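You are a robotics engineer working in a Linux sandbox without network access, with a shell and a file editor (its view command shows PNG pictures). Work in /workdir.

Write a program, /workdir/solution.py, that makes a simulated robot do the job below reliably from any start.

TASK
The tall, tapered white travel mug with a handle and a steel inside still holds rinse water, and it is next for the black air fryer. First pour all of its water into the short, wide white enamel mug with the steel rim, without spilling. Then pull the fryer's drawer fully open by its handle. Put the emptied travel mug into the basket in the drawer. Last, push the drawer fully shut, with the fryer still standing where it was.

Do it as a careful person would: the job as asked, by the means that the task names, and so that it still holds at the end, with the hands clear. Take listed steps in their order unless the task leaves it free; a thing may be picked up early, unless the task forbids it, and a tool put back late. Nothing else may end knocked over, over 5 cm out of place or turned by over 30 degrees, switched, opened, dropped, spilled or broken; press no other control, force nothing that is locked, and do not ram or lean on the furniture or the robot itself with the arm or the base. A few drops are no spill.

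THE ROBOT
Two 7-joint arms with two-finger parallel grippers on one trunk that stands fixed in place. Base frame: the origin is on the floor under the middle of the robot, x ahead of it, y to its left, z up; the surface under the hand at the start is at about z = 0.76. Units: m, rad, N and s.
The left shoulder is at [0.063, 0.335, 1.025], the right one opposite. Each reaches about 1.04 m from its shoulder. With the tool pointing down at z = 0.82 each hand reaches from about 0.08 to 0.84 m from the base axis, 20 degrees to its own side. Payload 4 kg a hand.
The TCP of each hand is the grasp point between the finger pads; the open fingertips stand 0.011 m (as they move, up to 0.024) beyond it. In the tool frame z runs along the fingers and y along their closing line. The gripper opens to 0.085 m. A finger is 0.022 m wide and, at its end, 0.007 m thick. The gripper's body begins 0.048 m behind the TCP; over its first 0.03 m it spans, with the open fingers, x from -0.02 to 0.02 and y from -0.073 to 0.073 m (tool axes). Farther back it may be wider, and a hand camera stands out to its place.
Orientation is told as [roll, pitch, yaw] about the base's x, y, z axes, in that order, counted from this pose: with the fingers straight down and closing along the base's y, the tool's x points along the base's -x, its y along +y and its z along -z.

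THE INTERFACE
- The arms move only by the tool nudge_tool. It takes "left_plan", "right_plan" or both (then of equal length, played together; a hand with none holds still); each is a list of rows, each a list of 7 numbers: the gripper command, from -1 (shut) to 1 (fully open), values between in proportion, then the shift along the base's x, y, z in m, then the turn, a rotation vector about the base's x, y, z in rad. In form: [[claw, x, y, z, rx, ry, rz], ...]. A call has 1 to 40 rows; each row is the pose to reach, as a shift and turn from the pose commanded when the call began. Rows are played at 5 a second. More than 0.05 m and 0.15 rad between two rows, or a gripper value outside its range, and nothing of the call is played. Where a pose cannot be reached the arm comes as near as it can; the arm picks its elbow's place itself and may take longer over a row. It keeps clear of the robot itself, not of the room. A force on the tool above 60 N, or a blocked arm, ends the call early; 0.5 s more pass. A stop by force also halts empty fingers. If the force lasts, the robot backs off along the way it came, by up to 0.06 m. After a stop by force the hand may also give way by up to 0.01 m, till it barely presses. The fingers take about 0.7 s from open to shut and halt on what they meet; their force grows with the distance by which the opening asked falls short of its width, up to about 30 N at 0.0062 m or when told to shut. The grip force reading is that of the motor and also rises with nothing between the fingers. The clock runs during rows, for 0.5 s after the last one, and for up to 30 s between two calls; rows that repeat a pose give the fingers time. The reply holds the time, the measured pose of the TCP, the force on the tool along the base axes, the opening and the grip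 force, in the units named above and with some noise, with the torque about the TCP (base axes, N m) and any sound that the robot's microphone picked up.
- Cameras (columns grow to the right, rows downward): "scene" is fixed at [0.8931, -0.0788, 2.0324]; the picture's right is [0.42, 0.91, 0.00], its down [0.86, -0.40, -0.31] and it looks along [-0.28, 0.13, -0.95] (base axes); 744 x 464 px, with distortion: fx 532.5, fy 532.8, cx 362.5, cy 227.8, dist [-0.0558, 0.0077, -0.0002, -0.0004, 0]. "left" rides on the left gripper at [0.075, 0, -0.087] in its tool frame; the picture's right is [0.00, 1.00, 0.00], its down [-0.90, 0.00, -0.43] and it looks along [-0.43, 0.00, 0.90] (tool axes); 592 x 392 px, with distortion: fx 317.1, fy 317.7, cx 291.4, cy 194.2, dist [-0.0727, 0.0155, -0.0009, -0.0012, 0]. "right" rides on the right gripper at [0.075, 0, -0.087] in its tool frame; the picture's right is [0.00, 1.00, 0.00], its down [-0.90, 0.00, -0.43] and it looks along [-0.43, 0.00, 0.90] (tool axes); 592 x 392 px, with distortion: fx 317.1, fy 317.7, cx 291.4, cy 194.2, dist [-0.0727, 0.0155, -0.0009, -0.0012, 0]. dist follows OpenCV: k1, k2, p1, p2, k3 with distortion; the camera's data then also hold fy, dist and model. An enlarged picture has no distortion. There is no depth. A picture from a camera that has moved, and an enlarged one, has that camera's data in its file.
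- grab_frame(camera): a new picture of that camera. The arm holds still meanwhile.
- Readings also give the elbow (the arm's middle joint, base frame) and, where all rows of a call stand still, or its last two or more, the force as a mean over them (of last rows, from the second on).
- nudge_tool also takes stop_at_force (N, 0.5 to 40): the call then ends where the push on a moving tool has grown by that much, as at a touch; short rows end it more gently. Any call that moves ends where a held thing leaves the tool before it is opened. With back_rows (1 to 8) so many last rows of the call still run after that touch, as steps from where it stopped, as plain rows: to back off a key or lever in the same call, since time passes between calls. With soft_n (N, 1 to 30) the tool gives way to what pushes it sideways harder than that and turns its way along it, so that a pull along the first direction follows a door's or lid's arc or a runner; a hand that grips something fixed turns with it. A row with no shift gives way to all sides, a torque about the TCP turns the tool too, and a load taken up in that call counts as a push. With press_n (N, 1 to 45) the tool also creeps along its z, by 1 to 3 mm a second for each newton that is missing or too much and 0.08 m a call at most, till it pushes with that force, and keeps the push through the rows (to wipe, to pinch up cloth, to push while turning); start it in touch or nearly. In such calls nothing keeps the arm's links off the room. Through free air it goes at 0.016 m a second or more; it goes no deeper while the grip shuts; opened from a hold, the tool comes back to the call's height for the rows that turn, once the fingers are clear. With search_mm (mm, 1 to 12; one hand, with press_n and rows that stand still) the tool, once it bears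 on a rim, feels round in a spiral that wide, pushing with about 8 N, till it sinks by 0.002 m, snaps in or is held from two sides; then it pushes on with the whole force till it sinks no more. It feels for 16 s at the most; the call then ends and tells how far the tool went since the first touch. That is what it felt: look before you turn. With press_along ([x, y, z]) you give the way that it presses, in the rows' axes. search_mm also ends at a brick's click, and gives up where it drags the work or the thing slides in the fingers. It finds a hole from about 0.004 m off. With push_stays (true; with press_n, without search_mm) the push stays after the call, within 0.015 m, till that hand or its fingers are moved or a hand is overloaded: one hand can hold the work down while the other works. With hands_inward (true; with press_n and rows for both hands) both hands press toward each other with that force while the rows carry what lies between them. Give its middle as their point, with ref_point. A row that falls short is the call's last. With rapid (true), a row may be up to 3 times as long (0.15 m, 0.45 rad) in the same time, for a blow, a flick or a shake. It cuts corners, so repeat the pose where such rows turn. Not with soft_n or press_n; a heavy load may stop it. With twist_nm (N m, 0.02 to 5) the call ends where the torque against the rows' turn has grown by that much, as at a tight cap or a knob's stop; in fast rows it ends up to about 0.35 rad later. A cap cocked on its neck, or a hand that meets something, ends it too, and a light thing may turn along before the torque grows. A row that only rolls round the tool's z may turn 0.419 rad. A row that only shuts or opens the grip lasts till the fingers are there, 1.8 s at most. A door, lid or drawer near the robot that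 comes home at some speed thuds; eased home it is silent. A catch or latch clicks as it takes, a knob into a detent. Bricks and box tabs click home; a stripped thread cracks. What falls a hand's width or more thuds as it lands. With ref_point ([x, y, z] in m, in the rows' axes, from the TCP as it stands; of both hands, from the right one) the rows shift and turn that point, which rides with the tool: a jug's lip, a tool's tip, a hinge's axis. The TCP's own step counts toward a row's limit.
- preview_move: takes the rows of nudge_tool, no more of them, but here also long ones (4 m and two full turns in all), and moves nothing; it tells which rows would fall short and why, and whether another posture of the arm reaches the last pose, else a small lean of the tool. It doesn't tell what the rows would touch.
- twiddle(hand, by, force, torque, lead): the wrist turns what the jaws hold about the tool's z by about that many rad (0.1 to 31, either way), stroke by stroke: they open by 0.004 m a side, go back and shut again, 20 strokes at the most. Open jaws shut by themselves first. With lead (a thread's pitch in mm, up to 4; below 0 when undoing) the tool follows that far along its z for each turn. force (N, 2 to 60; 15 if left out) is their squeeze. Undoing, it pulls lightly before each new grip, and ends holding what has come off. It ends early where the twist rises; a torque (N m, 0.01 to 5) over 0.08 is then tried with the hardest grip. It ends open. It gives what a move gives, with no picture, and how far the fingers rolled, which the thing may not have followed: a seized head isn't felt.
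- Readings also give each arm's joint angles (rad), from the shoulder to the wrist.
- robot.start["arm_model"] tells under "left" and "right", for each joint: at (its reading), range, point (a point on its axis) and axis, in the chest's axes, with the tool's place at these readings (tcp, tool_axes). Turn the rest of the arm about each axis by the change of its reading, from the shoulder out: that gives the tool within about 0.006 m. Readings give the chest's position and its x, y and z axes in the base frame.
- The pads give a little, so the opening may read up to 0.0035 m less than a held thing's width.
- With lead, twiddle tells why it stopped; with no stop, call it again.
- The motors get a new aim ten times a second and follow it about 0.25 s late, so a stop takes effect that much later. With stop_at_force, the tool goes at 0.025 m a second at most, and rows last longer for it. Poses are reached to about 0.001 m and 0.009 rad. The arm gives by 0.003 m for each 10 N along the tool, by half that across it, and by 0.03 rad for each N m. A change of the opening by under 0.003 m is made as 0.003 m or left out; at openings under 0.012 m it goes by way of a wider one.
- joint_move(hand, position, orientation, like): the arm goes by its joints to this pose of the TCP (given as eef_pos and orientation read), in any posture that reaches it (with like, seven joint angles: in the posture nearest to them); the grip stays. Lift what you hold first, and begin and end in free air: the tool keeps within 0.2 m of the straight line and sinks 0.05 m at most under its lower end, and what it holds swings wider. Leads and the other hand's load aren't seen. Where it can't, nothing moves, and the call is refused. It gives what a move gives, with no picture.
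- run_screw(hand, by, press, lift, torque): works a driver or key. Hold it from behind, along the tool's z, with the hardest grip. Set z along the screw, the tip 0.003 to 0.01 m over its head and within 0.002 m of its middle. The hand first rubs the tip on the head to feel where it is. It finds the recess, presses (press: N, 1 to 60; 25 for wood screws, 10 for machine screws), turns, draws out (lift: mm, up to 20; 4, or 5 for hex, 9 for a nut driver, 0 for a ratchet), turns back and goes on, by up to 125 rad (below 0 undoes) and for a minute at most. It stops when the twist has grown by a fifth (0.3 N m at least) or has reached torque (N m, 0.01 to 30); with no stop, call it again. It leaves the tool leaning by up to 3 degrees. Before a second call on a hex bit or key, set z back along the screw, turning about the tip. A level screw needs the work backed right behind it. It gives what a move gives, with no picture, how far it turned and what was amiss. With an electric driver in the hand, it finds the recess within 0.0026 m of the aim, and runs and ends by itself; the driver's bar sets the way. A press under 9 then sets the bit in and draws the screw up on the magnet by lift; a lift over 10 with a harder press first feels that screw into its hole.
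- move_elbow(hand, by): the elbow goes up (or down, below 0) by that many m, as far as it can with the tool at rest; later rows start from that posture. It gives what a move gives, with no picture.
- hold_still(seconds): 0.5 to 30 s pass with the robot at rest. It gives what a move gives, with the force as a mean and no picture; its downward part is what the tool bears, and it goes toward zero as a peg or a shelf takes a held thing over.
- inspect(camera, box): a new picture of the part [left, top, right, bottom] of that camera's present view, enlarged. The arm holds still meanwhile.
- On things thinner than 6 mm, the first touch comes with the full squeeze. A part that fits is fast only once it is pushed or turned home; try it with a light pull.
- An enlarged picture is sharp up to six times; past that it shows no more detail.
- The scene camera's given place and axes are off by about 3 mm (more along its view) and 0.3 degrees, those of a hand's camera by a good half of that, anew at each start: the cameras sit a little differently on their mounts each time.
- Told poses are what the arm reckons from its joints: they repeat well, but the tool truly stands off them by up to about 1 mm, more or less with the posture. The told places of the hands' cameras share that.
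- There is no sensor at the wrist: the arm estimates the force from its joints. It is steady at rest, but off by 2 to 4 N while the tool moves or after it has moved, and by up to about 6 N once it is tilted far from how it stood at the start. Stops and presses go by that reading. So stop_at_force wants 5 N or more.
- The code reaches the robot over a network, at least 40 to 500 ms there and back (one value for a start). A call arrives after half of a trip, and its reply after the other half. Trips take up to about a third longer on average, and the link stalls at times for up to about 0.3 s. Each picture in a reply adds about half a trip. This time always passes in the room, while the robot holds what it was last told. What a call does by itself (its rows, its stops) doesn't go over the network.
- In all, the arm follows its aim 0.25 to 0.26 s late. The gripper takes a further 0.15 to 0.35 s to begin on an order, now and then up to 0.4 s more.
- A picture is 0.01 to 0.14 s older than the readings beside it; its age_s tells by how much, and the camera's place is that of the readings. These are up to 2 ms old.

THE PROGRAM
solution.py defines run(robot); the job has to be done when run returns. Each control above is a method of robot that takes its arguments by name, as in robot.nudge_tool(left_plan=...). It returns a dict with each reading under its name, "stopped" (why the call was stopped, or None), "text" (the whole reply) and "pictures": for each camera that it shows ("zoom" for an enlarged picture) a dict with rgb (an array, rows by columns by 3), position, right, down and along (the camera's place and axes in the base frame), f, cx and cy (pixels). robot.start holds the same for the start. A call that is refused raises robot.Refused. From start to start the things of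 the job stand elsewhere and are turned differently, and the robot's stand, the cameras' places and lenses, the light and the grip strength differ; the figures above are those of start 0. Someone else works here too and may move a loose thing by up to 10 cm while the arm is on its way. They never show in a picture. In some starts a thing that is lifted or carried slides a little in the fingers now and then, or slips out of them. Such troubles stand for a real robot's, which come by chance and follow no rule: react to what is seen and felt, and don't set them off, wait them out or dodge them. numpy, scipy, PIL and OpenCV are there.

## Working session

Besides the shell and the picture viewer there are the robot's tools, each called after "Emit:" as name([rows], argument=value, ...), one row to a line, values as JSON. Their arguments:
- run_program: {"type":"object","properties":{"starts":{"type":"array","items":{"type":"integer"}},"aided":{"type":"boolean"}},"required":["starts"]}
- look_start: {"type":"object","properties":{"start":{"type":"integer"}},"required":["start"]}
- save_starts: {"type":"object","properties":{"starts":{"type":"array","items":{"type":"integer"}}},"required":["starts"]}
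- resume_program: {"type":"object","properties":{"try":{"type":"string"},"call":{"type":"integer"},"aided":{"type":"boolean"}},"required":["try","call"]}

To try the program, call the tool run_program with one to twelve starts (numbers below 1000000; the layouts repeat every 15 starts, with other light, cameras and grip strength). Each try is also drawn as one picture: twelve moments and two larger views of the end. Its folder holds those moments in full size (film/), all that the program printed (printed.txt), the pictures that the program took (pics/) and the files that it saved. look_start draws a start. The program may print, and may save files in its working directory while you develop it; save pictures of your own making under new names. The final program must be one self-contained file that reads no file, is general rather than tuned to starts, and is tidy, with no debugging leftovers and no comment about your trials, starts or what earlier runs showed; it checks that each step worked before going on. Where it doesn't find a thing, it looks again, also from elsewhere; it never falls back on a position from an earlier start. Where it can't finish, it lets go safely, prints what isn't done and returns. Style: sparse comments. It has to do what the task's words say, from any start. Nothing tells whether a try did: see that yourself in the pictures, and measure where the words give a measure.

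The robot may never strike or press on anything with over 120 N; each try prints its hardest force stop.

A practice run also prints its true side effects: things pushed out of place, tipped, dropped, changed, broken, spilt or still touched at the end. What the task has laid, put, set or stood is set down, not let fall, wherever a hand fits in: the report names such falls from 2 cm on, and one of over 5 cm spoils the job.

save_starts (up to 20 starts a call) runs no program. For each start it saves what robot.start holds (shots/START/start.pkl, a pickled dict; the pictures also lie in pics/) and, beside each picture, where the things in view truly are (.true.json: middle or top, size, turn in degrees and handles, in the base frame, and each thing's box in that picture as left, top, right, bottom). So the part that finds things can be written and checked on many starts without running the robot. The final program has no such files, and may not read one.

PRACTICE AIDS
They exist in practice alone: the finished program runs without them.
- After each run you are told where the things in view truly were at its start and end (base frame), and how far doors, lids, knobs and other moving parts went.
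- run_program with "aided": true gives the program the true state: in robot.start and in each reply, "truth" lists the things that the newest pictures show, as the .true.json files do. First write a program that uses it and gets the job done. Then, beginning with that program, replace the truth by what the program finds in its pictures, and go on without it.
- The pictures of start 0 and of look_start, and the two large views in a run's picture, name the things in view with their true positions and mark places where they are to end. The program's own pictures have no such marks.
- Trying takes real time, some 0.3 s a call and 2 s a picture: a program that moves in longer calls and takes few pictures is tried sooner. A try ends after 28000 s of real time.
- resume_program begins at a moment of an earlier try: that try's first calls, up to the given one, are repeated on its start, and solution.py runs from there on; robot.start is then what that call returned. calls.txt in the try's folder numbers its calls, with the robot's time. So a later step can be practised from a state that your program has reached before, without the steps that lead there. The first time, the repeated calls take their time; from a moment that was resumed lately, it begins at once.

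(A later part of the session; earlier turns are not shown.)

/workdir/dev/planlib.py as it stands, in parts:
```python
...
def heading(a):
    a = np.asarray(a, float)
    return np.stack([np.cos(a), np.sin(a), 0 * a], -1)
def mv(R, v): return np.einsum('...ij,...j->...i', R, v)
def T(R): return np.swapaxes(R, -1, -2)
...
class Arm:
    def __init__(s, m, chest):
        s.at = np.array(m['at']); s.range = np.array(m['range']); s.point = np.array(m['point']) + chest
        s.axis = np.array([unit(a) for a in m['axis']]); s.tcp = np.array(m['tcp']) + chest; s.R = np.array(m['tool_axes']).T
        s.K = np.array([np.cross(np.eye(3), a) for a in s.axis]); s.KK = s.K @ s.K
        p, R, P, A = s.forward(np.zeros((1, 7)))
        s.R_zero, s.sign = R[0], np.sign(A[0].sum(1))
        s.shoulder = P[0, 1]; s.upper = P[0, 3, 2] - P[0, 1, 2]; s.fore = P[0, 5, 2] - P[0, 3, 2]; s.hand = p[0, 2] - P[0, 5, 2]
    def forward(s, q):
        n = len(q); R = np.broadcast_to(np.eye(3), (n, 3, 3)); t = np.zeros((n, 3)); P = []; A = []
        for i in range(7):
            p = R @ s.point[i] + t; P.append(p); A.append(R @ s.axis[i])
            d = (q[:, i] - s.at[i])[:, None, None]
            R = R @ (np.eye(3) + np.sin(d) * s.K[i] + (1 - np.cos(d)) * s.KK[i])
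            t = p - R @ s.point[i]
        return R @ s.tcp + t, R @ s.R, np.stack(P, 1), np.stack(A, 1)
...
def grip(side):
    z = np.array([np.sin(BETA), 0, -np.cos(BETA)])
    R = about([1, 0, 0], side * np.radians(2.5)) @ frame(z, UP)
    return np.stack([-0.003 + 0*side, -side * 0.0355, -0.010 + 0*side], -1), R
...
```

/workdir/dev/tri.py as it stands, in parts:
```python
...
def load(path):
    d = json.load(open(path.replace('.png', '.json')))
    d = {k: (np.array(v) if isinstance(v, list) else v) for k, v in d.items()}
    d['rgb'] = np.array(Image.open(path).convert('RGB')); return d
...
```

```bash
cd /workdir/dev; cat > plan1.py <<'EOF'
from base import *
exec(open('planlib.py').read())
import json
def truth(i):
    t = {x['name']: x for x in json.load(open(f'/workdir/shots/{i}/pics/000_scene.true.json'))['things']}
    a, b = t['travel mug'], t['enamel mug']
    ya, yb = np.radians([a['yaw'], b['yaw']])
    mug = np.array(a['centre']) - 0.0175*heading(ya); mug[2] = 0.884
    cup = np.array(b['centre']) - 0.0145*heading(yb); cup[2] = 0.838
    return mug, ya, cup, yb, np.array(t['air fryer drawer']['handles'][0])
s = pickle.load(open('../shots/0/start.pkl', 'rb'))
A = {h: Arm(s['arm_model'][h], np.array(s['chest position'])) for h in ('left', 'right')}
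np.set_printoptions(precision=3, suppress=True)
p, R, P, _ = A['left'].forward(np.array([[1.543,1.009,0.255,1.042,0.808,1.129,0.274]]))
print(p, P[0], p + R[0] @ [0.075, 0, -0.087])
p, R, P, _ = A['right'].forward(np.array([[-1.173,1.114,-0.909,1.019,-0.141,2.011,2.087]]))
print(p, P[0])
EOF
python3 plan1.py
```

```text
[[ 0.394 -0.29   0.925]] [[ 0.06   0.33   0.896]
 [ 0.065  0.33   1.025]
 [ 0.077  0.152  1.137]
 [ 0.075 -0.026  1.248]
 [ 0.12  -0.208  1.155]
 [ 0.145 -0.3    1.108]
 [ 0.28  -0.294  1.009]] [[ 0.304 -0.358  0.946]]
[[ 0.42 -0.52  1.02]] [[ 0.06  -0.33   0.896]
 [ 0.055 -0.332  1.025]
 [ 0.122 -0.508  1.118]
 [ 0.198 -0.679  1.215]
 [ 0.387 -0.756  1.17 ]
 [ 0.481 -0.797  1.145]
 [ 0.448 -0.647  1.077]]
```

```bash
cd /workdir/dev; cat > a_core.py <<'EOF'
"""Pour the travel mug into the enamel mug, then shut it in the air fryer's basket."""
import itertools

import cv2
import numpy as np
from scipy import ndimage, optimize
from scipy.spatial.transform import Rotation

rad = np.radians
UP = np.array([0.0, 0.0, 1.0])
TOOL_DOWN = np.diag([-1.0, 1.0, -1.0])
CAMERA_IN_TOOL = np.array([0.075, 0.0, -0.087])
CAMERA_LEAN = np.arcsin(0.43)
POLE = np.array([[-0.05, 0.0, z] for z in np.arange(0.8, 1.65, 0.07)])
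TABLE = 0.76

MUG_HEIGHT, MUG_RADIUS = 0.124, 0.042
CUP_HEIGHT, CUP_RADIUS = 0.078, 0.0415
STRAP_WIDTH = 0.016
FULL_TILT = rad(106)


class Failed(Exception):
    pass


# ---------------------------------------------------------------- geometry

def unit(v):
    v = np.asarray(v, float)
    return v / np.linalg.norm(v, axis=-1, keepdims=True)


def dist(a, b):
    return np.linalg.norm(np.subtract(a, b), axis=-1)


def wrap(a):
    return (a + np.pi) % (2 * np.pi) - np.pi


def heading(a):
    a = np.asarray(a, float)
    return np.stack([np.cos(a), np.sin(a), 0 * a], -1)


def bearing(v):
    return np.arctan2(v[..., 1], v[..., 0])


def about(axis, angle):
    return Rotation.from_rotvec(np.asarray(axis, float) * np.asarray(angle, float)[..., None]).as_matrix()


def apply(R, v):
    return np.einsum("...ij,...j->...i", R, v)


def inverse(R):
    return np.swapaxes(R, -1, -2)


def turn_between(Ra, Rb):
    return Rotation.from_matrix(Rb @ Ra.T).as_rotvec()


def leaning(yaw, lean):
    """Tool axes with the fingers `lean` from straight down toward `yaw`, the camera on top."""
    return about(UP, yaw) @ about([0, 1, 0], np.pi - np.asarray(lean)) @ np.diag([-1.0, -1.0, 1.0])


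def between(a, b, step, turn):
    """Poses from a (left out) to b, at most `step` and `turn` apart."""
    spin = turn_between(a[1], b[1])
    n = int(max(1, np.ceil(dist(a[0], b[0]) / step), np.ceil(np.linalg.norm(spin) / turn)))
    return [(a[0] + (b[0] - a[0]) * t, Rotation.from_rotvec(spin * t).as_matrix() @ a[1])
            for t in np.arange(1, n + 1) / n]


# ---------------------------------------------------------------- arm model

class Arm:
    """Kinematics of one arm, for many postures at once."""

    def __init__(self, model, chest):
        self.at, self.range = np.array(model["at"]), np.array(model["range"])
        self.point, self.axis = np.array(model["point"]) + chest, unit(model["axis"])
        self.tcp, self.axes = np.array(model["tcp"]) + chest, np.array(model["tool_axes"]).T
        self.skew = np.array([np.cross(np.eye(3), a) for a in self.axis])
        tip, R, joints, axes = (x[0] for x in self.forward(np.zeros((1, 7))))
        self.upright, self.sign, self.shoulder = R, np.sign(axes.sum(1)), joints[1]
        self.upper, self.fore, self.hand = np.diff([joints[1, 2], joints[3, 2], joints[5, 2], tip[2]])
        self.column = self.shoulder - np.outer([0.0, 0.08, 0.16], UP)

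    def forward(self, q):
        R, shift = np.broadcast_to(np.eye(3), (len(q), 3, 3)), 0.0
        joints, axes = [], []
        for i, K in enumerate(self.skew):
            joints.append(R @ self.point[i] + shift)
            axes.append(R @ self.axis[i])
            d = (q[:, i] - self.at[i])[:, None, None]
            R = R @ (np.eye(3) + np.sin(d) * K + (1 - np.cos(d)) * (K @ K))
            shift = joints[-1] - R @ self.point[i]
        return R @ self.tcp + shift, R @ self.axes, np.stack(joints, 1), np.stack(axes, 1)

    def follow(self, q, p, R, rounds=2):
        """The postures nearest to q that reach the poses, and how far they miss."""
        for k in range(rounds + 1):
            tip, now, joints, axes = self.forward(q)
            error = np.hstack([p - tip, 0.15 * np.cross(inverse(now), inverse(R)).sum(1)])
            if k < rounds:
                Jt = np.concatenate([np.cross(axes, tip[:, None] - joints), 0.3 * axes], 2)
                step = Jt @ np.linalg.solve(inverse(Jt) @ Jt + 1e-4 * np.eye(6), error[..., None])
                q = np.clip(q + step[..., 0], *self.range.T)
        return q, np.linalg.norm(error, axis=1)

    def posture(self, p, R, swivel, flip):
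        """Postures with the elbow `swivel` from straight up; `flip` picks the wrist's branch."""
        reach = p - self.hand * R[..., 2] - self.shoulder
        span = np.linalg.norm(reach, axis=-1, keepdims=True)
        along = np.broadcast_to(reach / span, (len(swivel), 3))
        side = unit(np.cross(UP, along))
        out = np.cross(along, side) * np.cos(swivel)[:, None] + side * np.sin(swivel)[:, None]
        c = np.clip((self.upper ** 2 + span ** 2 - self.fore ** 2) / (2 * self.upper * span), -1, 0.995)
        upper = along * c + out * np.sqrt(1 - c * c)
        q, F = [], np.eye(3)
        for link, other in ((upper, 0), (unit(reach - upper * self.upper), 0), (R[..., 2], flip)):
            v = apply(inverse(F), link)
            q += [wrap(bearing(v) + np.pi * other), np.arccos(np.clip(v[:, 2], -1, 1)) * (1 - 2 * other)]
            F = F @ about(UP, q[-2]) @ about([0, 1, 0], q[-1])
        q.append(bearing((inverse(F) @ R @ self.upright.T)[..., 0]))
        return self.follow(np.clip(np.stack(q, 1) * self.sign, *self.range.T), p, R, 5)[0]

    def body(self, q):
        """Points along the upper arm (4), the forearm (4) and the hand (4), then the camera."""
        tip, R, joints, _ = self.forward(q)
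        t = np.array([0.25, 0.5, 0.75, 1.0])[:, None]
        ends = [joints[:, 1], joints[:, 3], joints[:, 5], tip]
        links = [a[:, None] + (b - a)[:, None] * t for a, b in zip(ends, ends[1:])]
        return np.concatenate(links + [(tip + R @ CAMERA_IN_TOOL)[:, None]], 1)


class Trial:
    """Plays many candidate motions on the arm model and keeps those with room to spare."""

    def __init__(self, arm, others, fryer, **choices):
        self.arm, self.others, self.fryer = arm, others, fryer
        grid = np.array(list(itertools.product(*choices.values())), float)
        self.data = dict(zip(choices, grid.T), room=np.ones(len(grid)))

    def __getitem__(self, name):
        return self.data[name]

    def keep(self, which):
        self.data = {k: v[which] for k, v in self.data.items()}

    def branch(self, **choices):
        grid = np.array(list(itertools.product(*choices.values())), float)
        n = len(self["room"])
        self.keep(np.repeat(np.arange(n), len(grid)))
        self.data.update(zip(choices, np.tile(grid, (n, 1)).T))

    def begin(self, p, R):
        self.data["first"] = self.data["q"] = self.arm.posture(p, R, self["swivel"], self["flip"])
        self.go(p, R)

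    def go(self, p, R):
        q, miss = self.arm.follow(self["q"], p, R)
        body = self.arm.body(q)
        near = dist(body[:, :, None], self.others).min(2)
        beside = dist(body[:, 3:, :2], self.fryer[:2]) - 0.19
        margins = [
            (np.minimum(q - self.arm.range[:, 0], self.arm.range[:, 1] - q).min(1) - 0.06) / 0.35,
            (q[:, 3] - 0.3) / 0.3,
            (0.004 - miss) / 0.003,
            (0.7 - np.abs(q - self["q"]).max(1)) / 0.35,
            (near.min(1) - 0.15) / 0.06,
            (dist(body[:, 7:, None], self.arm.column).min((1, 2)) - 0.15) / 0.06,
            (body[:, :9, 2].min(1) - TABLE - 0.17) / 0.06,
            np.maximum(beside, body[:, 3:, 2] - TABLE - 0.38).min(1) / 0.04,
        ]
        self.data.update(q=q, room=np.minimum(self["room"], np.min(margins, 0)))
        alive = self["room"] > 0
        if not alive.any():
            raise Failed("the arm has no room for the motion")
        self.keep(alive)

    def ranked(self, cost=0.0):
        score = self["room"] - cost
        return [dict({k: v[i] for k, v in self.data.items()}, score=score[i]) for i in np.argsort(-score)[:6]]


# ---------------------------------------------------------------- the mug's motions
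# The mug's frame lies in the middle of its rim, z up its axis, x pointing away from its handle.

def grip_on_mug(lean):
    lean = np.asarray(lean, float)
    reach = 0.069 + 0.004 * np.clip((lean - rad(45)) / rad(20), 0, 1)
    return np.stack([-reach, 0 * lean, 0 * lean - 0.025], -1), leaning(0 * lean, lean)


def tool_for(mug, grip):
    return mug[0] + apply(mug[1], grip[0]), mug[1] @ grip[1]


def pouring(cup, yaw, lip, tilt):
    """The mug's pose, tilted with the rim's point `lip` just over the cup's opening."""
    way = heading(yaw + lip)
    R = about(np.cross(UP, way), tilt + 0 * yaw) @ about(UP, yaw)
    over = np.interp(tilt, rad([0, 15, 30, 45, 60, 75, 90]), [0.14, 0.125, 0.085, 0.052, 0.036, 0.026, 0.02])
    return cup - 0.011 * way + over * UP - MUG_RADIUS * apply(R, heading(lip)), R
EOF
cat > t_plan.py <<'EOF'
exec(open('a_core.py').read())
import pickle, json, time
def truth(i):
    t = {x['name']: x for x in json.load(open(f'/workdir/shots/{i}/pics/000_scene.true.json'))['things']}
    a, b = t['travel mug'], t['enamel mug']
    ya, yb = np.radians([a['yaw'], b['yaw']])
    mug = np.array(a['centre']) - 0.0175*heading(ya); mug[2] = 0.884
    cup = np.array(b['centre']) - 0.0145*heading(yb); cup[2] = 0.838
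    return mug, ya, cup, yb, np.array(t['air fryer drawer']['handles'][0])
s = pickle.load(open('../shots/0/start.pkl', 'rb'))
A = {h: Arm(s['arm_model'][h], np.array(s['chest position'])) for h in ('left', 'right')}
np.set_printoptions(precision=2, suppress=True)
def aim(eye, target):
    d = unit(target - eye); R = leaning(bearing(d), np.arccos(-d[2]) + CAMERA_LEAN)
    return eye - R @ CAMERA_IN_TOOL, R
def park(h, cup, fryer):
    sg = 1 if h == 'left' else -1
    t = Trial(A[h], POLE, fryer, swivel=rad([-40, -20, 0, 20, 40]), flip=[0, 1])
    t.begin(*aim(np.array([0.42, sg*0.6, 1.25]), cup))
    return t.ranked(0.1*np.abs(t['swivel']))[0]
def plan(h, mug, hdl, cup, fryer, leans):
    o = 'left' if h == 'right' else 'right'
    pk = park(o, cup, fryer)
    others = np.vstack([POLE, A[o].column, A[o].body(pk['q'][None])[0]])
    t = Trial(A[h], others, fryer, lean=rad(leans), swivel=rad([-50, -25, 0, 25, 50]), flip=[0, 1])
    yaw = hdl + np.pi
    def tool(p, R): return tool_for((p, R), grip_on_mug(t['lean']))
    M = about(UP, yaw)
    t.begin(*tool(mug + 0.15*UP, M))
    for z in (0.1, 0.05, 0, 0.05, 0.1): t.go(*tool(mug + z*UP, M))
    t.branch(spin=rad(np.arange(-180, 181, 20)), lip=rad([-60, -30, 0, 30, 60]))
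    for u in np.linspace(0, 1, 15)[1:]:
        p1 = pouring(cup, yaw + t['spin'], t['lip'], 0.)[0]
        t.go(*tool((mug + 0.1*UP)*(1-u) + p1*u, about(UP, yaw + u*t['spin'])))
    for a in np.linspace(0, FULL_TILT, 11)[1:]:
        t.go(*tool(*pouring(cup, yaw + t['spin'], t['lip'], a)))
    return t.ranked(0.05*np.abs(t['spin']) + 0.1*np.abs(t['lean'] - rad(35)))[0], pk
if __name__ == '__main__':
  for i in range(15):
    mug, ya, cup, yb, hd = truth(i); fryer = hd + [0.08, 0.182, 0]
    print(i, mug, cup, round(np.degrees(ya)))
    for h, leans in (('left', [32]), ('left', [5, 20, 35, 50, 65]), ('right', [5, 20, 35, 50, 65])):
        t0 = time.time()
        try:
            b, pk = plan(h, mug, ya, cup, fryer, leans)
            print('   ', h, {k: round(float(np.degrees(b[k]))) for k in ('lean', 'swivel', 'spin', 'lip')}, round(b['room'], 2), b['first'], round(pk['room'], 2), round(time.time()-t0, 1))
        except Failed as e: print('   ', h, leans, 'none')
EOF
python3 -c "
exec(open('a_core.py').read())
print(leaning(0.,rad(30)).round(2))"; python3 t_plan.py
```

```text
[[ 0.87  0.    0.5 ]
 [ 0.   -1.    0.  ]
 [ 0.5   0.   -0.87]]
0 [0.39 0.17 0.88] [ 0.36 -0.29  0.84] 158
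    left [32] none
    left [5, 20, 35, 50, 65] none
    right [5, 20, 35, 50, 65] none
1 [0.33 0.08 0.88] [ 0.4  -0.09  0.84] -139
    left [32] none
    left [5, 20, 35, 50, 65] none
    right [5, 20, 35, 50, 65] none
2 [0.28 0.14 0.88] [ 0.31 -0.15  0.84] 53
    left [32] none
    left [5, 20, 35, 50, 65] none
    right [5, 20, 35, 50, 65] none
3 [0.47 0.2  0.88] [ 0.25 -0.14  0.84] -92
    left [32] none
    left [5, 20, 35, 50, 65] none
    right [5, 20, 35, 50, 65] none
4 [ 0.34 -0.    0.88] [ 0.38 -0.15  0.84] 84
    left [32] none
    left [5, 20, 35, 50, 65] none
    right [5, 20, 35, 50, 65] none
5 [0.32 0.02 0.88] [ 0.42 -0.35  0.84] -85
    left [32] none
    left [5, 20, 35, 50, 65] none
    right [5, 20, 35, 50, 65] none
6 [0.48 0.1  0.88] [ 0.28 -0.29  0.84] 129
    left [32] none
    left [5, 20, 35, 50, 65] none
    right [5, 20, 35, 50, 65] none
7 [ 0.34 -0.08  0.88] [ 0.3  -0.35  0.84] -63
    left [32] none
    left [5, 20, 35, 50, 65] none
    right [5, 20, 35, 50, 65] none
8 [0.41 0.12 0.88] [ 0.28 -0.25  0.84] 28
    left [32] none
    left [5, 20, 35, 50, 65] none
    right [5, 20, 35, 50, 65] none
9 [0.58 0.09 0.88] [ 0.34 -0.17  0.84] 150
    left [32] none
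    left [5, 20, 35, 50, 65] none
    right [5, 20, 35, 50, 65] none
10 [0.51 0.18 0.88] [ 0.29 -0.14  0.84] -63
    left [32] none
    left [5, 20, 35, 50, 65] none
    right [5, 20, 35, 50, 65] none
11 [0.29 0.21 0.88] [ 0.31 -0.06  0.84] 53
    left [32] none
    left [5, 20, 35, 50, 65] none
    right [5, 20, 35, 50, 65] none
12 [ 0.41 -0.04  0.88] [ 0.42 -0.23  0.84] 110
    left [32] none
    left [5, 20, 35, 50, 65] none
    right [5, 20, 35, 50, 65] none
13 [ 0.43 -0.08  0.88] [ 0.27 -0.37  0.84] 126
    left [32] none
    left [5, 20, 35, 50, 65] none
    right [5, 20, 35, 50, 65] none
14 [ 0.34 -0.11  0.88] [ 0.45 -0.25  0.84] -176
    left [32] none
    left [5, 20, 35, 50, 65] none
    right [5, 20, 35, 50, 65] none
```

```bash
cd /workdir/dev; python3 -c "
src=open('t_plan.py').read().split('if __name__')[0]
exec(src)
import traceback
mug, ya, cup, yb, hd = truth(4); fryer = hd + [0.08, 0.182, 0]
p,R=aim(np.array([0.42, -0.6, 1.25]), cup); print(p,R)
a=A['right']; q=a.posture(p,R,rad([-40,0,40,0]),np.array([0,0,0,1])); print(q, a.follow(q,p,R)[1])
try: plan('left',mug,ya,cup,fryer,[32])
except Failed: traceback.print_exc()
"
```

```text
[ 0.41 -0.54  1.15] [[-0.02  1.   -0.08]
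 [ 0.29  0.09  0.95]
 [ 0.96  0.   -0.29]]
[[-1.22  1.02 -0.92  0.83 -0.43  2.04  1.83]
 [-1.06  0.93 -0.33  0.77 -0.75  2.04  2.06]
 [-0.95  0.93  0.16  0.65 -1.08  2.04  2.13]
 [-1.06  0.93 -0.33  0.77  2.39 -2.04 -1.08]] [0.06 0.13 0.2  0.13]Traceback (most recent call last):
  File "<string>", line 8, in <module>
    try: plan('left',mug,ya,cup,fryer,[32])
         ~~~~^^^^^^^^^^^^^^^^^^^^^^^^^^^^^^
  File "<string>", line 23, in plan
  File "<string>", line 19, in park
  File "<string>", line 165, in begin
  File "<string>", line 185, in go
Failed: the arm has no room for the motion
```

```bash
cd /workdir/dev; python3 - <<'EOF'
s=open('t_plan.py').read()
s=s.replace("R = leaning(bearing(d), np.arccos(-d[2]) + CAMERA_LEAN)","R = leaning(bearing(d) + np.pi, CAMERA_LEAN - np.arccos(-d[2]))")
s=s.replace("[0.42, sg*0.6, 1.25]","[0.36, sg*0.62, 1.27]")
open('t_plan.py','w').write(s)
EOF
python3 t_plan.py
```

```text
0 [0.39 0.17 0.88] [ 0.36 -0.29  0.84] 158
    left [32] none
    left [5, 20, 35, 50, 65] none
    right [5, 20, 35, 50, 65] none
1 [0.33 0.08 0.88] [ 0.4  -0.09  0.84] -139
    left [32] none
    left [5, 20, 35, 50, 65] none
    right [5, 20, 35, 50, 65] none
2 [0.28 0.14 0.88] [ 0.31 -0.15  0.84] 53
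    left [32] none
    left [5, 20, 35, 50, 65] none
    right [5, 20, 35, 50, 65] none
3 [0.47 0.2  0.88] [ 0.25 -0.14  0.84] -92
    left [32] none
    left [5, 20, 35, 50, 65] none
    right [5, 20, 35, 50, 65] none
4 [ 0.34 -0.    0.88] [ 0.38 -0.15  0.84] 84
    left [32] none
    left [5, 20, 35, 50, 65] none
    right [5, 20, 35, 50, 65] none
5 [0.32 0.02 0.88] [ 0.42 -0.35  0.84] -85
    left [32] none
    left [5, 20, 35, 50, 65] none
    right [5, 20, 35, 50, 65] none
6 [0.48 0.1  0.88] [ 0.28 -0.29  0.84] 129
    left {'lean': 32, 'swivel': 25, 'spin': -20, 'lip': 60} 0.22 [-1.04  0.36 -1.5   2.09  0.17  0.53  0.41] 0.02 0.1
    left {'lean': 35, 'swivel': 25, 'spin': -20, 'lip': 60} 0.26 [-1.1   0.36 -1.52  2.13  0.09  0.46  0.5 ] 0.02 0.6
    right [5, 20, 35, 50, 65] none
7 [ 0.34 -0.08  0.88] [ 0.3  -0.35  0.84] -63
    left [32] none
    left [5, 20, 35, 50, 65] none
    right [5, 20, 35, 50, 65] none
8 [0.41 0.12 0.88] [ 0.28 -0.25  0.84] 28
    left [32] none
    left [5, 20, 35, 50, 65] none
    right [5, 20, 35, 50, 65] none
9 [0.58 0.09 0.88] [ 0.34 -0.17  0.84] 150
    left [32] none
    left [5, 20, 35, 50, 65] none
    right [5, 20, 35, 50, 65] none
10 [0.51 0.18 0.88] [ 0.29 -0.14  0.84] -63
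    left [32] none
    left [5, 20, 35, 50, 65] none
    right [5, 20, 35, 50, 65] none
11 [0.29 0.21 0.88] [ 0.31 -0.06  0.84] 53
    left [32] none
    left [5, 20, 35, 50, 65] none
    right [5, 20, 35, 50, 65] none
12 [ 0.41 -0.04  0.88] [ 0.42 -0.23  0.84] 110
    left {'lean': 32, 'swivel': 25, 'spin': 60, 'lip': 30} 0.27 [-0.53  0.38 -1.33  2.01  0.19  0.54  0.39] 0.14 0.2
    left {'lean': 20, 'swivel': 50, 'spin': 60, 'lip': 30} 0.49 [-0.34  0.68 -1.58  1.82  0.76  1.04 -0.2 ] 0.14 0.5
    right [5, 20, 35, 50, 65] none
13 [ 0.43 -0.08  0.88] [ 0.27 -0.37  0.84] 126
    left [32] none
    left [5, 20, 35, 50, 65] none
    right [5, 20, 35, 50, 65] none
14 [ 0.34 -0.11  0.88] [ 0.45 -0.25  0.84] -176
    left {'lean': 32, 'swivel': 25, 'spin': -100, 'lip': -60} 0.22 [ 0.97  0.56 -0.8   1.57  0.95  1.43 -2.06] 0.25 0.1
    left {'lean': 20, 'swivel': 25, 'spin': 0, 'lip': 30} 0.64 [ 0.85  0.54 -0.81  1.5   0.75  1.36 -1.86] 0.25 0.5
    right [5, 20, 35, 50, 65] none
```

```bash
cd /workdir/dev; python3 - <<'EOF'
s=open('t_plan.py').read()
s=s.replace("""    pk = park(o, cup, fryer)
    others = np.vstack([POLE, A[o].column, A[o].body(pk['q'][None])[0]])""","""    pk = {'room': 0}
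    others = np.vstack([POLE, A[o].column, A[o].shoulder + np.outer([0.1, 0.2, 0.3, 0.4], [0.2, 0.5*np.sign(A[o].shoulder[1]), 0.84])])""")
open('t_plan.py','w').write(s)
EOF
python3 t_plan.py
```

```text
0 [0.39 0.17 0.88] [ 0.36 -0.29  0.84] 158
    left [32] none
    left [5, 20, 35, 50, 65] none
    right {'lean': 20, 'swivel': -25, 'spin': -60, 'lip': 0} 0.93 [ 1.05  0.78 -0.58  0.98  0.73  1.59 -1.91] 0 0.5
1 [0.33 0.08 0.88] [ 0.4  -0.09  0.84] -139
    left {'lean': 32, 'swivel': 25, 'spin': -20, 'lip': 30} 0.81 [ 0.72  0.49 -0.91  1.71 -2.38 -1.6   0.61] 0 0.2
    left {'lean': 20, 'swivel': 0, 'spin': 0, 'lip': 0} 0.94 [ 1.2   0.26  0.    1.75  0.34  1.28 -2.04] 0 0.5
    right {'lean': 20, 'swivel': -50, 'spin': -80, 'lip': 0} 0.87 [ 0.07  0.66 -1.66  1.91  1.02  1.25 -1.3 ] 0 0.5
2 [0.28 0.14 0.88] [ 0.31 -0.15  0.84] 53
    left {'lean': 32, 'swivel': 25, 'spin': -40, 'lip': -60} 0.19 [-0.8   0.43 -1.1   1.87 -0.15  1.27  1.97] 0 0.2
    left {'lean': 65, 'swivel': 25, 'spin': -20, 'lip': 0} 0.38 [-0.65  0.71 -0.69  1.81 -0.45  1.5   2.35] 0 0.8
    right [5, 20, 35, 50, 65] none
3 [0.47 0.2  0.88] [ 0.25 -0.14  0.84] -92
    left [32] none
    left {'lean': 20, 'swivel': 25, 'spin': -80, 'lip': 0} 0.19 [ 0.24  0.61 -0.72  1.34  0.61  1.61 -2.51] 0 0.5
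    right {'lean': 50, 'swivel': 0, 'spin': 20, 'lip': 0} 0.55 [ 0.51  0.51  0.    1.7  -1.16  0.8   1.83] 0 0.9
4 [ 0.34 -0.    0.88] [ 0.38 -0.15  0.84] 84
    left {'lean': 32, 'swivel': 50, 'spin': -40, 'lip': -30} 0.23 [-0.7   0.69 -1.62  1.97  0.36  0.82  0.69] 0 0.2
    left {'lean': 20, 'swivel': 50, 'spin': 80, 'lip': 30} 0.63 [-0.52  0.67 -1.62  1.87  0.53  1.05  0.45] 0 0.7
    right {'lean': 20, 'swivel': 0, 'spin': 20, 'lip': 0} 0.68 [ 1.03  0.7   0.    1.02  0.15  1.74 -2.7 ] 0 0.3
5 [0.32 0.02 0.88] [ 0.42 -0.35  0.84] -85
    left {'lean': 32, 'swivel': 0, 'spin': -140, 'lip': 60} 0.14 [ 1.09  0.79 -0.    0.93  0.22  1.93 -2.73] 0 0.0
    left [5, 20, 35, 50, 65] none
    right {'lean': 20, 'swivel': 0, 'spin': 0, 'lip': 0} 0.8 [ 0.57  0.11  0.01  1.94 -0.38  0.97  1.29] 0 0.6
6 [0.48 0.1  0.88] [ 0.28 -0.29  0.84] 129
    left {'lean': 32, 'swivel': 25, 'spin': -20, 'lip': 60} 0.22 [-1.04  0.36 -1.5   2.09  0.17  0.53  0.41] 0 0.1
    left {'lean': 35, 'swivel': 25, 'spin': -20, 'lip': 60} 0.26 [-1.1   0.36 -1.52  2.13  0.09  0.46  0.5 ] 0 0.4
    right {'lean': 20, 'swivel': 0, 'spin': -80, 'lip': 30} 0.55 [ 1.06  0.92 -0.    0.58  0.33  1.76 -1.91] 0 0.5
7 [ 0.34 -0.08  0.88] [ 0.3  -0.35  0.84] -63
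    left [32] none
    left [5, 20, 35, 50, 65] none
    right {'lean': 35, 'swivel': 0, 'spin': -40, 'lip': 0} 0.62 [ 0.07  0.3   0.01  1.82 -0.57  1.34  2.21] 0 0.7
8 [0.41 0.12 0.88] [ 0.28 -0.25  0.84] 28
    left {'lean': 32, 'swivel': 25, 'spin': 0, 'lip': -60} 0.22 [-0.12  0.74 -0.61  1.16 -0.04  1.69  2.22] 0 0.1
    left {'lean': 35, 'swivel': 25, 'spin': 0, 'lip': -60} 0.33 [-0.12  0.77 -0.6   1.13 -0.07  1.73  2.23] 0 0.4
    right [5, 20, 35, 50, 65] none
9 [0.58 0.09 0.88] [ 0.34 -0.17  0.84] 150
    left {'lean': 32, 'swivel': 50, 'spin': 20, 'lip': 30} 0.46 [-0.62  0.7  -1.57  1.92  1.16  0.89 -0.87] 0 0.1
    left {'lean': 20, 'swivel': 25, 'spin': 20, 'lip': 30} 0.64 [-0.32  0.45 -1.01  1.7   0.51  0.88 -0.32] 0 0.6
    right {'lean': 35, 'swivel': 0, 'spin': -40, 'lip': 0} 0.99 [ 1.06  0.85 -0.    0.85  0.61  1.47 -1.65] 0 0.8
10 [0.51 0.18 0.88] [ 0.29 -0.14  0.84] -63
    left [32] none
    left {'lean': 20, 'swivel': 25, 'spin': -100, 'lip': 0} 0.34 [ 0.32  0.84 -0.54  0.84  0.53  1.86 -2.74] 0 0.3
    right {'lean': 50, 'swivel': 0, 'spin': 0, 'lip': 0} 0.8 [ 0.38  0.91  0.    0.91 -0.87  1.48  1.82] 0 0.9
11 [0.29 0.21 0.88] [ 0.31 -0.06  0.84] 53
    left {'lean': 32, 'swivel': 0, 'spin': 60, 'lip': 60} 0.08 [-0.16  0.26  0.01  1.84  2.77 -1.47 -0.64] 0 0.1
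    left {'lean': 50, 'swivel': 50, 'spin': -20, 'lip': 0} 0.63 [-1.    0.85 -1.27  1.74 -0.    1.46  1.92] 0 0.6
    right [5, 20, 35, 50, 65] none
12 [ 0.41 -0.04  0.88] [ 0.42 -0.23  0.84] 110
    left {'lean': 32, 'swivel': 25, 'spin': 60, 'lip': 30} 0.27 [-0.53  0.38 -1.33  2.01  0.19  0.54  0.39] 0 0.1
    left {'lean': 20, 'swivel': 25, 'spin': 80, 'lip': 30} 0.55 [-0.26  0.4  -1.18  1.83  0.32  0.84  0.22] 0 0.3
    right {'lean': 20, 'swivel': 0, 'spin': -20, 'lip': 0} 0.96 [ 1.    0.59  0.    1.23  0.28  1.55 -2.26] 0 0.5
13 [ 0.43 -0.08  0.88] [ 0.27 -0.37  0.84] 126
    left [32] none
    left [5, 20, 35, 50, 65] none
    right {'lean': 50, 'swivel': 0, 'spin': -80, 'lip': 30} 0.71 [ 1.2   0.66  0.    1.4   0.7   1.63 -2.31] 0 0.5
14 [ 0.34 -0.11  0.88] [ 0.45 -0.25  0.84] -176
    left {'lean': 32, 'swivel': 25, 'spin': 0, 'lip': 30} 0.14 [ 0.97  0.56 -0.8   1.57  0.95  1.43 -2.06] 0 0.1
    left {'lean': 20, 'swivel': 25, 'spin': 0, 'lip': 30} 0.64 [ 0.85  0.54 -0.81  1.5   0.75  1.36 -1.86] 0 0.3
    right {'lean': 20, 'swivel': -50, 'spin': -60, 'lip': 0} 0.09 [-0.25  0.61 -1.99  2.13  0.9   1.45 -1.96] 0 0.2
```

```bash
cd /workdir/dev; cat > t_plan2.py <<'EOF'
src=open('t_plan.py').read().split('if __name__')[0]
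core=open('a_core.py').read().replace('        self.data.update(q=q, room=','''        self.n = getattr(self,'n',0)+1
        self.data['why'] = np.where(np.min(margins,0) < self['room'], np.argmin(margins,0)+self.n/100, self.data.get('why',-1))
        self.data.update(q=q, room=''')
exec(core); exec(src.replace("exec(open('a_core.py').read())",""))
def plan(h, mug, hdl, cup, fryer, leans):
    o = 'left' if h == 'right' else 'right'
    others = np.vstack([POLE, A[o].column, A[o].shoulder + np.outer([0.1, 0.2, 0.3, 0.4], [0.2, 0.5*np.sign(A[o].shoulder[1]), 0.84])])
    t = Trial(A[h], others, fryer, lean=rad(leans), swivel=rad([-60, -40, -20, 0, 20, 40, 60]), flip=[0, 1])
    yaw = hdl + np.pi
    def tool(p, R): return tool_for((p, R), grip_on_mug(t['lean']))
    M = about(UP, yaw)
    t.begin(*tool(mug + 0.12*UP, M))
    for z in (0.06, 0, 0.05, 0.1): t.go(*tool(mug + z*UP, M))
    t.branch(spin=rad(np.arange(-180, 181, 20)))
    for u in np.linspace(0, 1, 19)[1:]:
        p1 = cup + 0.14*UP - 0.053*heading(yaw + t['spin'])
        t.go(*tool((mug + 0.1*UP)*(1-u) + p1*u, about(UP, yaw + u*t['spin'])))
    t.branch(lip=rad([-70, -45, -20, 0, 20, 45, 70]), drift=rad(DR))
    for a in np.linspace(0, FULL_TILT, 13):
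        t.go(*tool(*pouring(cup, yaw + t['spin'] + t['drift']*a/FULL_TILT, t['lip'], a)))
    return t.ranked(0.05*np.abs(t['spin']) + 0.1*np.abs(t['lean'] - rad(35))+0.1*np.abs(t['drift']))[0]
for i in range(15):
    mug, ya, cup, yb, hd = truth(i); fryer = hd + [0.08, 0.182, 0]
    print(i, mug, cup, round(np.degrees(ya)))
    for DR in ([0], [-40, 0, 40]):
      for h, leans in (('left', [5, 20, 35, 50, 65]), ('right', [5, 20, 35, 50, 65])):
        t0 = time.time()
        try:
            b = plan(h, mug, ya, cup, fryer, leans)
            if b['room']>0.3: print('   ', h, [round(float(np.degrees(b[k]))) for k in ('lean', 'swivel', 'spin', 'lip', 'drift')], round(b['room'], 2), round(b['why'],2), b['first'], round(time.time()-t0, 1))
        except Failed as e: pass
EOF
python3 t_plan2.py
```

```text
0 [0.39 0.17 0.88] [ 0.36 -0.29  0.84] 158
    right [20, -40, -40, 0, 0] 0.96 6.36 [ 0.93  0.88 -0.89  1.04  0.95  1.64 -2.06] 0.4
    right [20, -40, -40, 0, 0] 0.96 6.36 [ 0.93  0.88 -0.89  1.04  0.95  1.64 -2.06] 0.8
1 [0.33 0.08 0.88] [ 0.4  -0.09  0.84] -139
    left [20, 20, 0, 0, 0] 0.96 6.36 [ 0.59  0.41 -0.84  1.79  0.62  1.33 -2.36] 0.4
    right [20, -40, -80, 0, 0] 0.86 0.03 [ 0.1   0.57 -1.49  1.97  0.97  1.06 -1.27] 0.5
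    left [20, 20, 0, 0, 0] 0.96 6.36 [ 0.59  0.41 -0.84  1.79  0.62  1.33 -2.36] 0.9
    right [20, -40, -80, 0, 0] 0.86 0.03 [ 0.1   0.57 -1.49  1.97  0.97  1.06 -1.27] 1.1
2 [0.28 0.14 0.88] [ 0.31 -0.15  0.84] 53
    left [65, 20, 20, 70, 0] 0.45 6.03 [-0.56  0.73 -0.53  1.83  2.66 -1.48 -0.67] 0.6
    left [35, 60, 40, 45, 40] 0.72 0.24 [-0.89  0.88 -1.56  1.91  0.29  1.22  1.45] 1.2
3 [0.47 0.2  0.88] [ 0.25 -0.14  0.84] -92
    left [20, 40, -80, 0, 0] 0.36 4.23 [ 0.1   0.75 -1.03  1.4   0.8   1.66 -2.7 ] 0.3
    right [50, 0, 60, -20, 0] 0.64 0.24 [ 0.51  0.55  0.    1.73 -1.24  0.77  1.94] 0.7
    left [20, 40, -80, 0, 0] 0.36 4.23 [ 0.1   0.75 -1.03  1.4   0.8   1.66 -2.7 ] 0.6
    right [50, 0, 60, 0, -40] 0.73 0.24 [ 0.51  0.55  0.    1.73 -1.24  0.77  1.94] 1.7
4 [ 0.34 -0.    0.88] [ 0.38 -0.15  0.84] 84
    left [20, 20, 100, 20, 0] 0.82 6.36 [-0.34  0.35 -1.06  1.93  0.01  0.84  1.  ] 0.5
    right [20, 20, -20, 20, 0] 0.82 6.36 [ 1.25  0.74  0.48  1.1  -0.11  1.65 -2.51] 0.3
    left [20, 40, 100, 0, 40] 0.96 6.36 [-0.48  0.58 -1.44  1.93  0.42  0.9   0.59] 1.0
    right [20, 20, -20, 20, 0] 0.82 6.36 [ 1.25  0.74  0.48  1.1  -0.11  1.65 -2.51] 0.7
5 [0.32 0.02 0.88] [ 0.42 -0.35  0.84] -85
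    right [20, 0, 0, 0, 0] 0.8 0.03 [ 0.57  0.15  0.01  2.   -0.41  0.87  1.34] 0.5
    right [20, 0, 0, 0, 0] 0.8 0.03 [ 0.57  0.15  0.01  2.   -0.41  0.87  1.34] 1.3
6 [0.48 0.1  0.88] [ 0.28 -0.29  0.84] 129
    right [20, -20, -40, 20, 0] 0.64 0.36 [ 0.95  0.95 -0.4   0.67  0.63  1.73 -2.06] 0.4
    right [20, -20, -20, 20, -40] 0.72 0.01 [ 0.95  0.95 -0.4   0.67  0.63  1.73 -2.06] 0.8
7 [ 0.34 -0.08  0.88] [ 0.3  -0.35  0.84] -63
    right [50, -20, 0, -20, 0] 0.82 0.23 [-0.51  0.58 -0.64  1.84 -0.5   1.22  2.2 ] 0.6
    right [50, -20, 0, -20, 0] 0.82 0.23 [-0.51  0.58 -0.64  1.84 -0.5   1.22  2.2 ] 1.4
8 [0.41 0.12 0.88] [ 0.28 -0.25  0.84] 28
    left [35, 20, 0, -45, -40] 0.52 7.03 [-0.07  0.78 -0.48  1.19 -0.12  1.66  2.31] 0.6
9 [0.58 0.09 0.88] [ 0.34 -0.17  0.84] 150
    left [35, 60, -20, 45, 0] 0.52 4.24 [-0.6   0.86 -1.64  2.04  1.44  0.97 -1.09] 0.6
    right [35, 0, -40, 0, 0] 1.0 -1.0 [ 1.06  0.86  0.    0.92  0.62  1.4  -1.7 ] 0.6
    left [20, 60, 20, 0, 40] 0.96 6.36 [-0.46  0.86 -1.56  1.76  1.12  1.19 -0.79] 1.2
    right [35, 0, -40, 0, 0] 1.0 -1.0 [ 1.06  0.86  0.    0.92  0.62  1.4  -1.7 ] 1.4
10 [0.51 0.18 0.88] [ 0.29 -0.14  0.84] -63
    left [20, 20, -100, 0, 0] 0.43 4.24 [ 0.35  0.84 -0.44  0.92  0.46  1.76 -2.73] 0.3
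    right [50, 0, 0, 0, 0] 0.8 0.23 [ 0.38  0.93  0.    0.96 -0.88  1.44  1.87] 0.7
    left [20, 20, -100, 0, 0] 0.43 4.24 [ 0.35  0.84 -0.44  0.92  0.46  1.76 -2.73] 0.5
    right [50, 0, 0, 0, 0] 0.8 0.23 [ 0.38  0.93  0.    0.96 -0.88  1.44  1.87] 1.7
11 [0.29 0.21 0.88] [ 0.31 -0.06  0.84] 53
    left [50, 40, -20, 0, 0] 0.67 4.36 [-0.93  0.79 -1.06  1.78 -0.08  1.4   2.1 ] 0.5
    left [50, 40, -20, 0, 0] 0.67 4.36 [-0.93  0.79 -1.06  1.78 -0.08  1.4   2.1 ] 1.3
12 [ 0.41 -0.04  0.88] [ 0.42 -0.23  0.84] 110
    left [20, 20, 80, 20, 0] 0.6 4.24 [-0.13  0.37 -0.98  1.89  0.23  0.73  0.31] 0.3
    right [20, -20, 0, 0, 0] 0.96 6.36 [ 0.72  0.67 -0.53  1.28  0.55  1.56 -2.5 ] 0.5
    left [20, 20, 40, 20, 40] 0.82 6.36 [-0.13  0.37 -0.98  1.89  0.23  0.73  0.31] 0.7
    right [20, -20, 0, 0, 0] 0.96 6.36 [ 0.72  0.67 -0.53  1.28  0.55  1.56 -2.5 ] 1.2
13 [ 0.43 -0.08  0.88] [ 0.27 -0.37  0.84] 126
    right [50, 0, -60, 20, 0] 0.73 0.24 [ 1.2   0.7   0.    1.44  0.7   1.58 -2.36] 0.4
    right [50, 0, -60, 20, 0] 0.73 0.24 [ 1.2   0.7   0.    1.44  0.7   1.58 -2.36] 0.8
14 [ 0.34 -0.11  0.88] [ 0.45 -0.25  0.84] -176
    left [35, 40, -120, -45, 0] 0.46 4.07 [ 0.87  0.74 -1.09  1.63  1.18  1.59 -2.27] 0.3
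    left [20, 20, 0, 20, 40] 0.82 6.36 [ 0.93  0.53 -0.65  1.56  0.7   1.25 -1.85] 0.4
```

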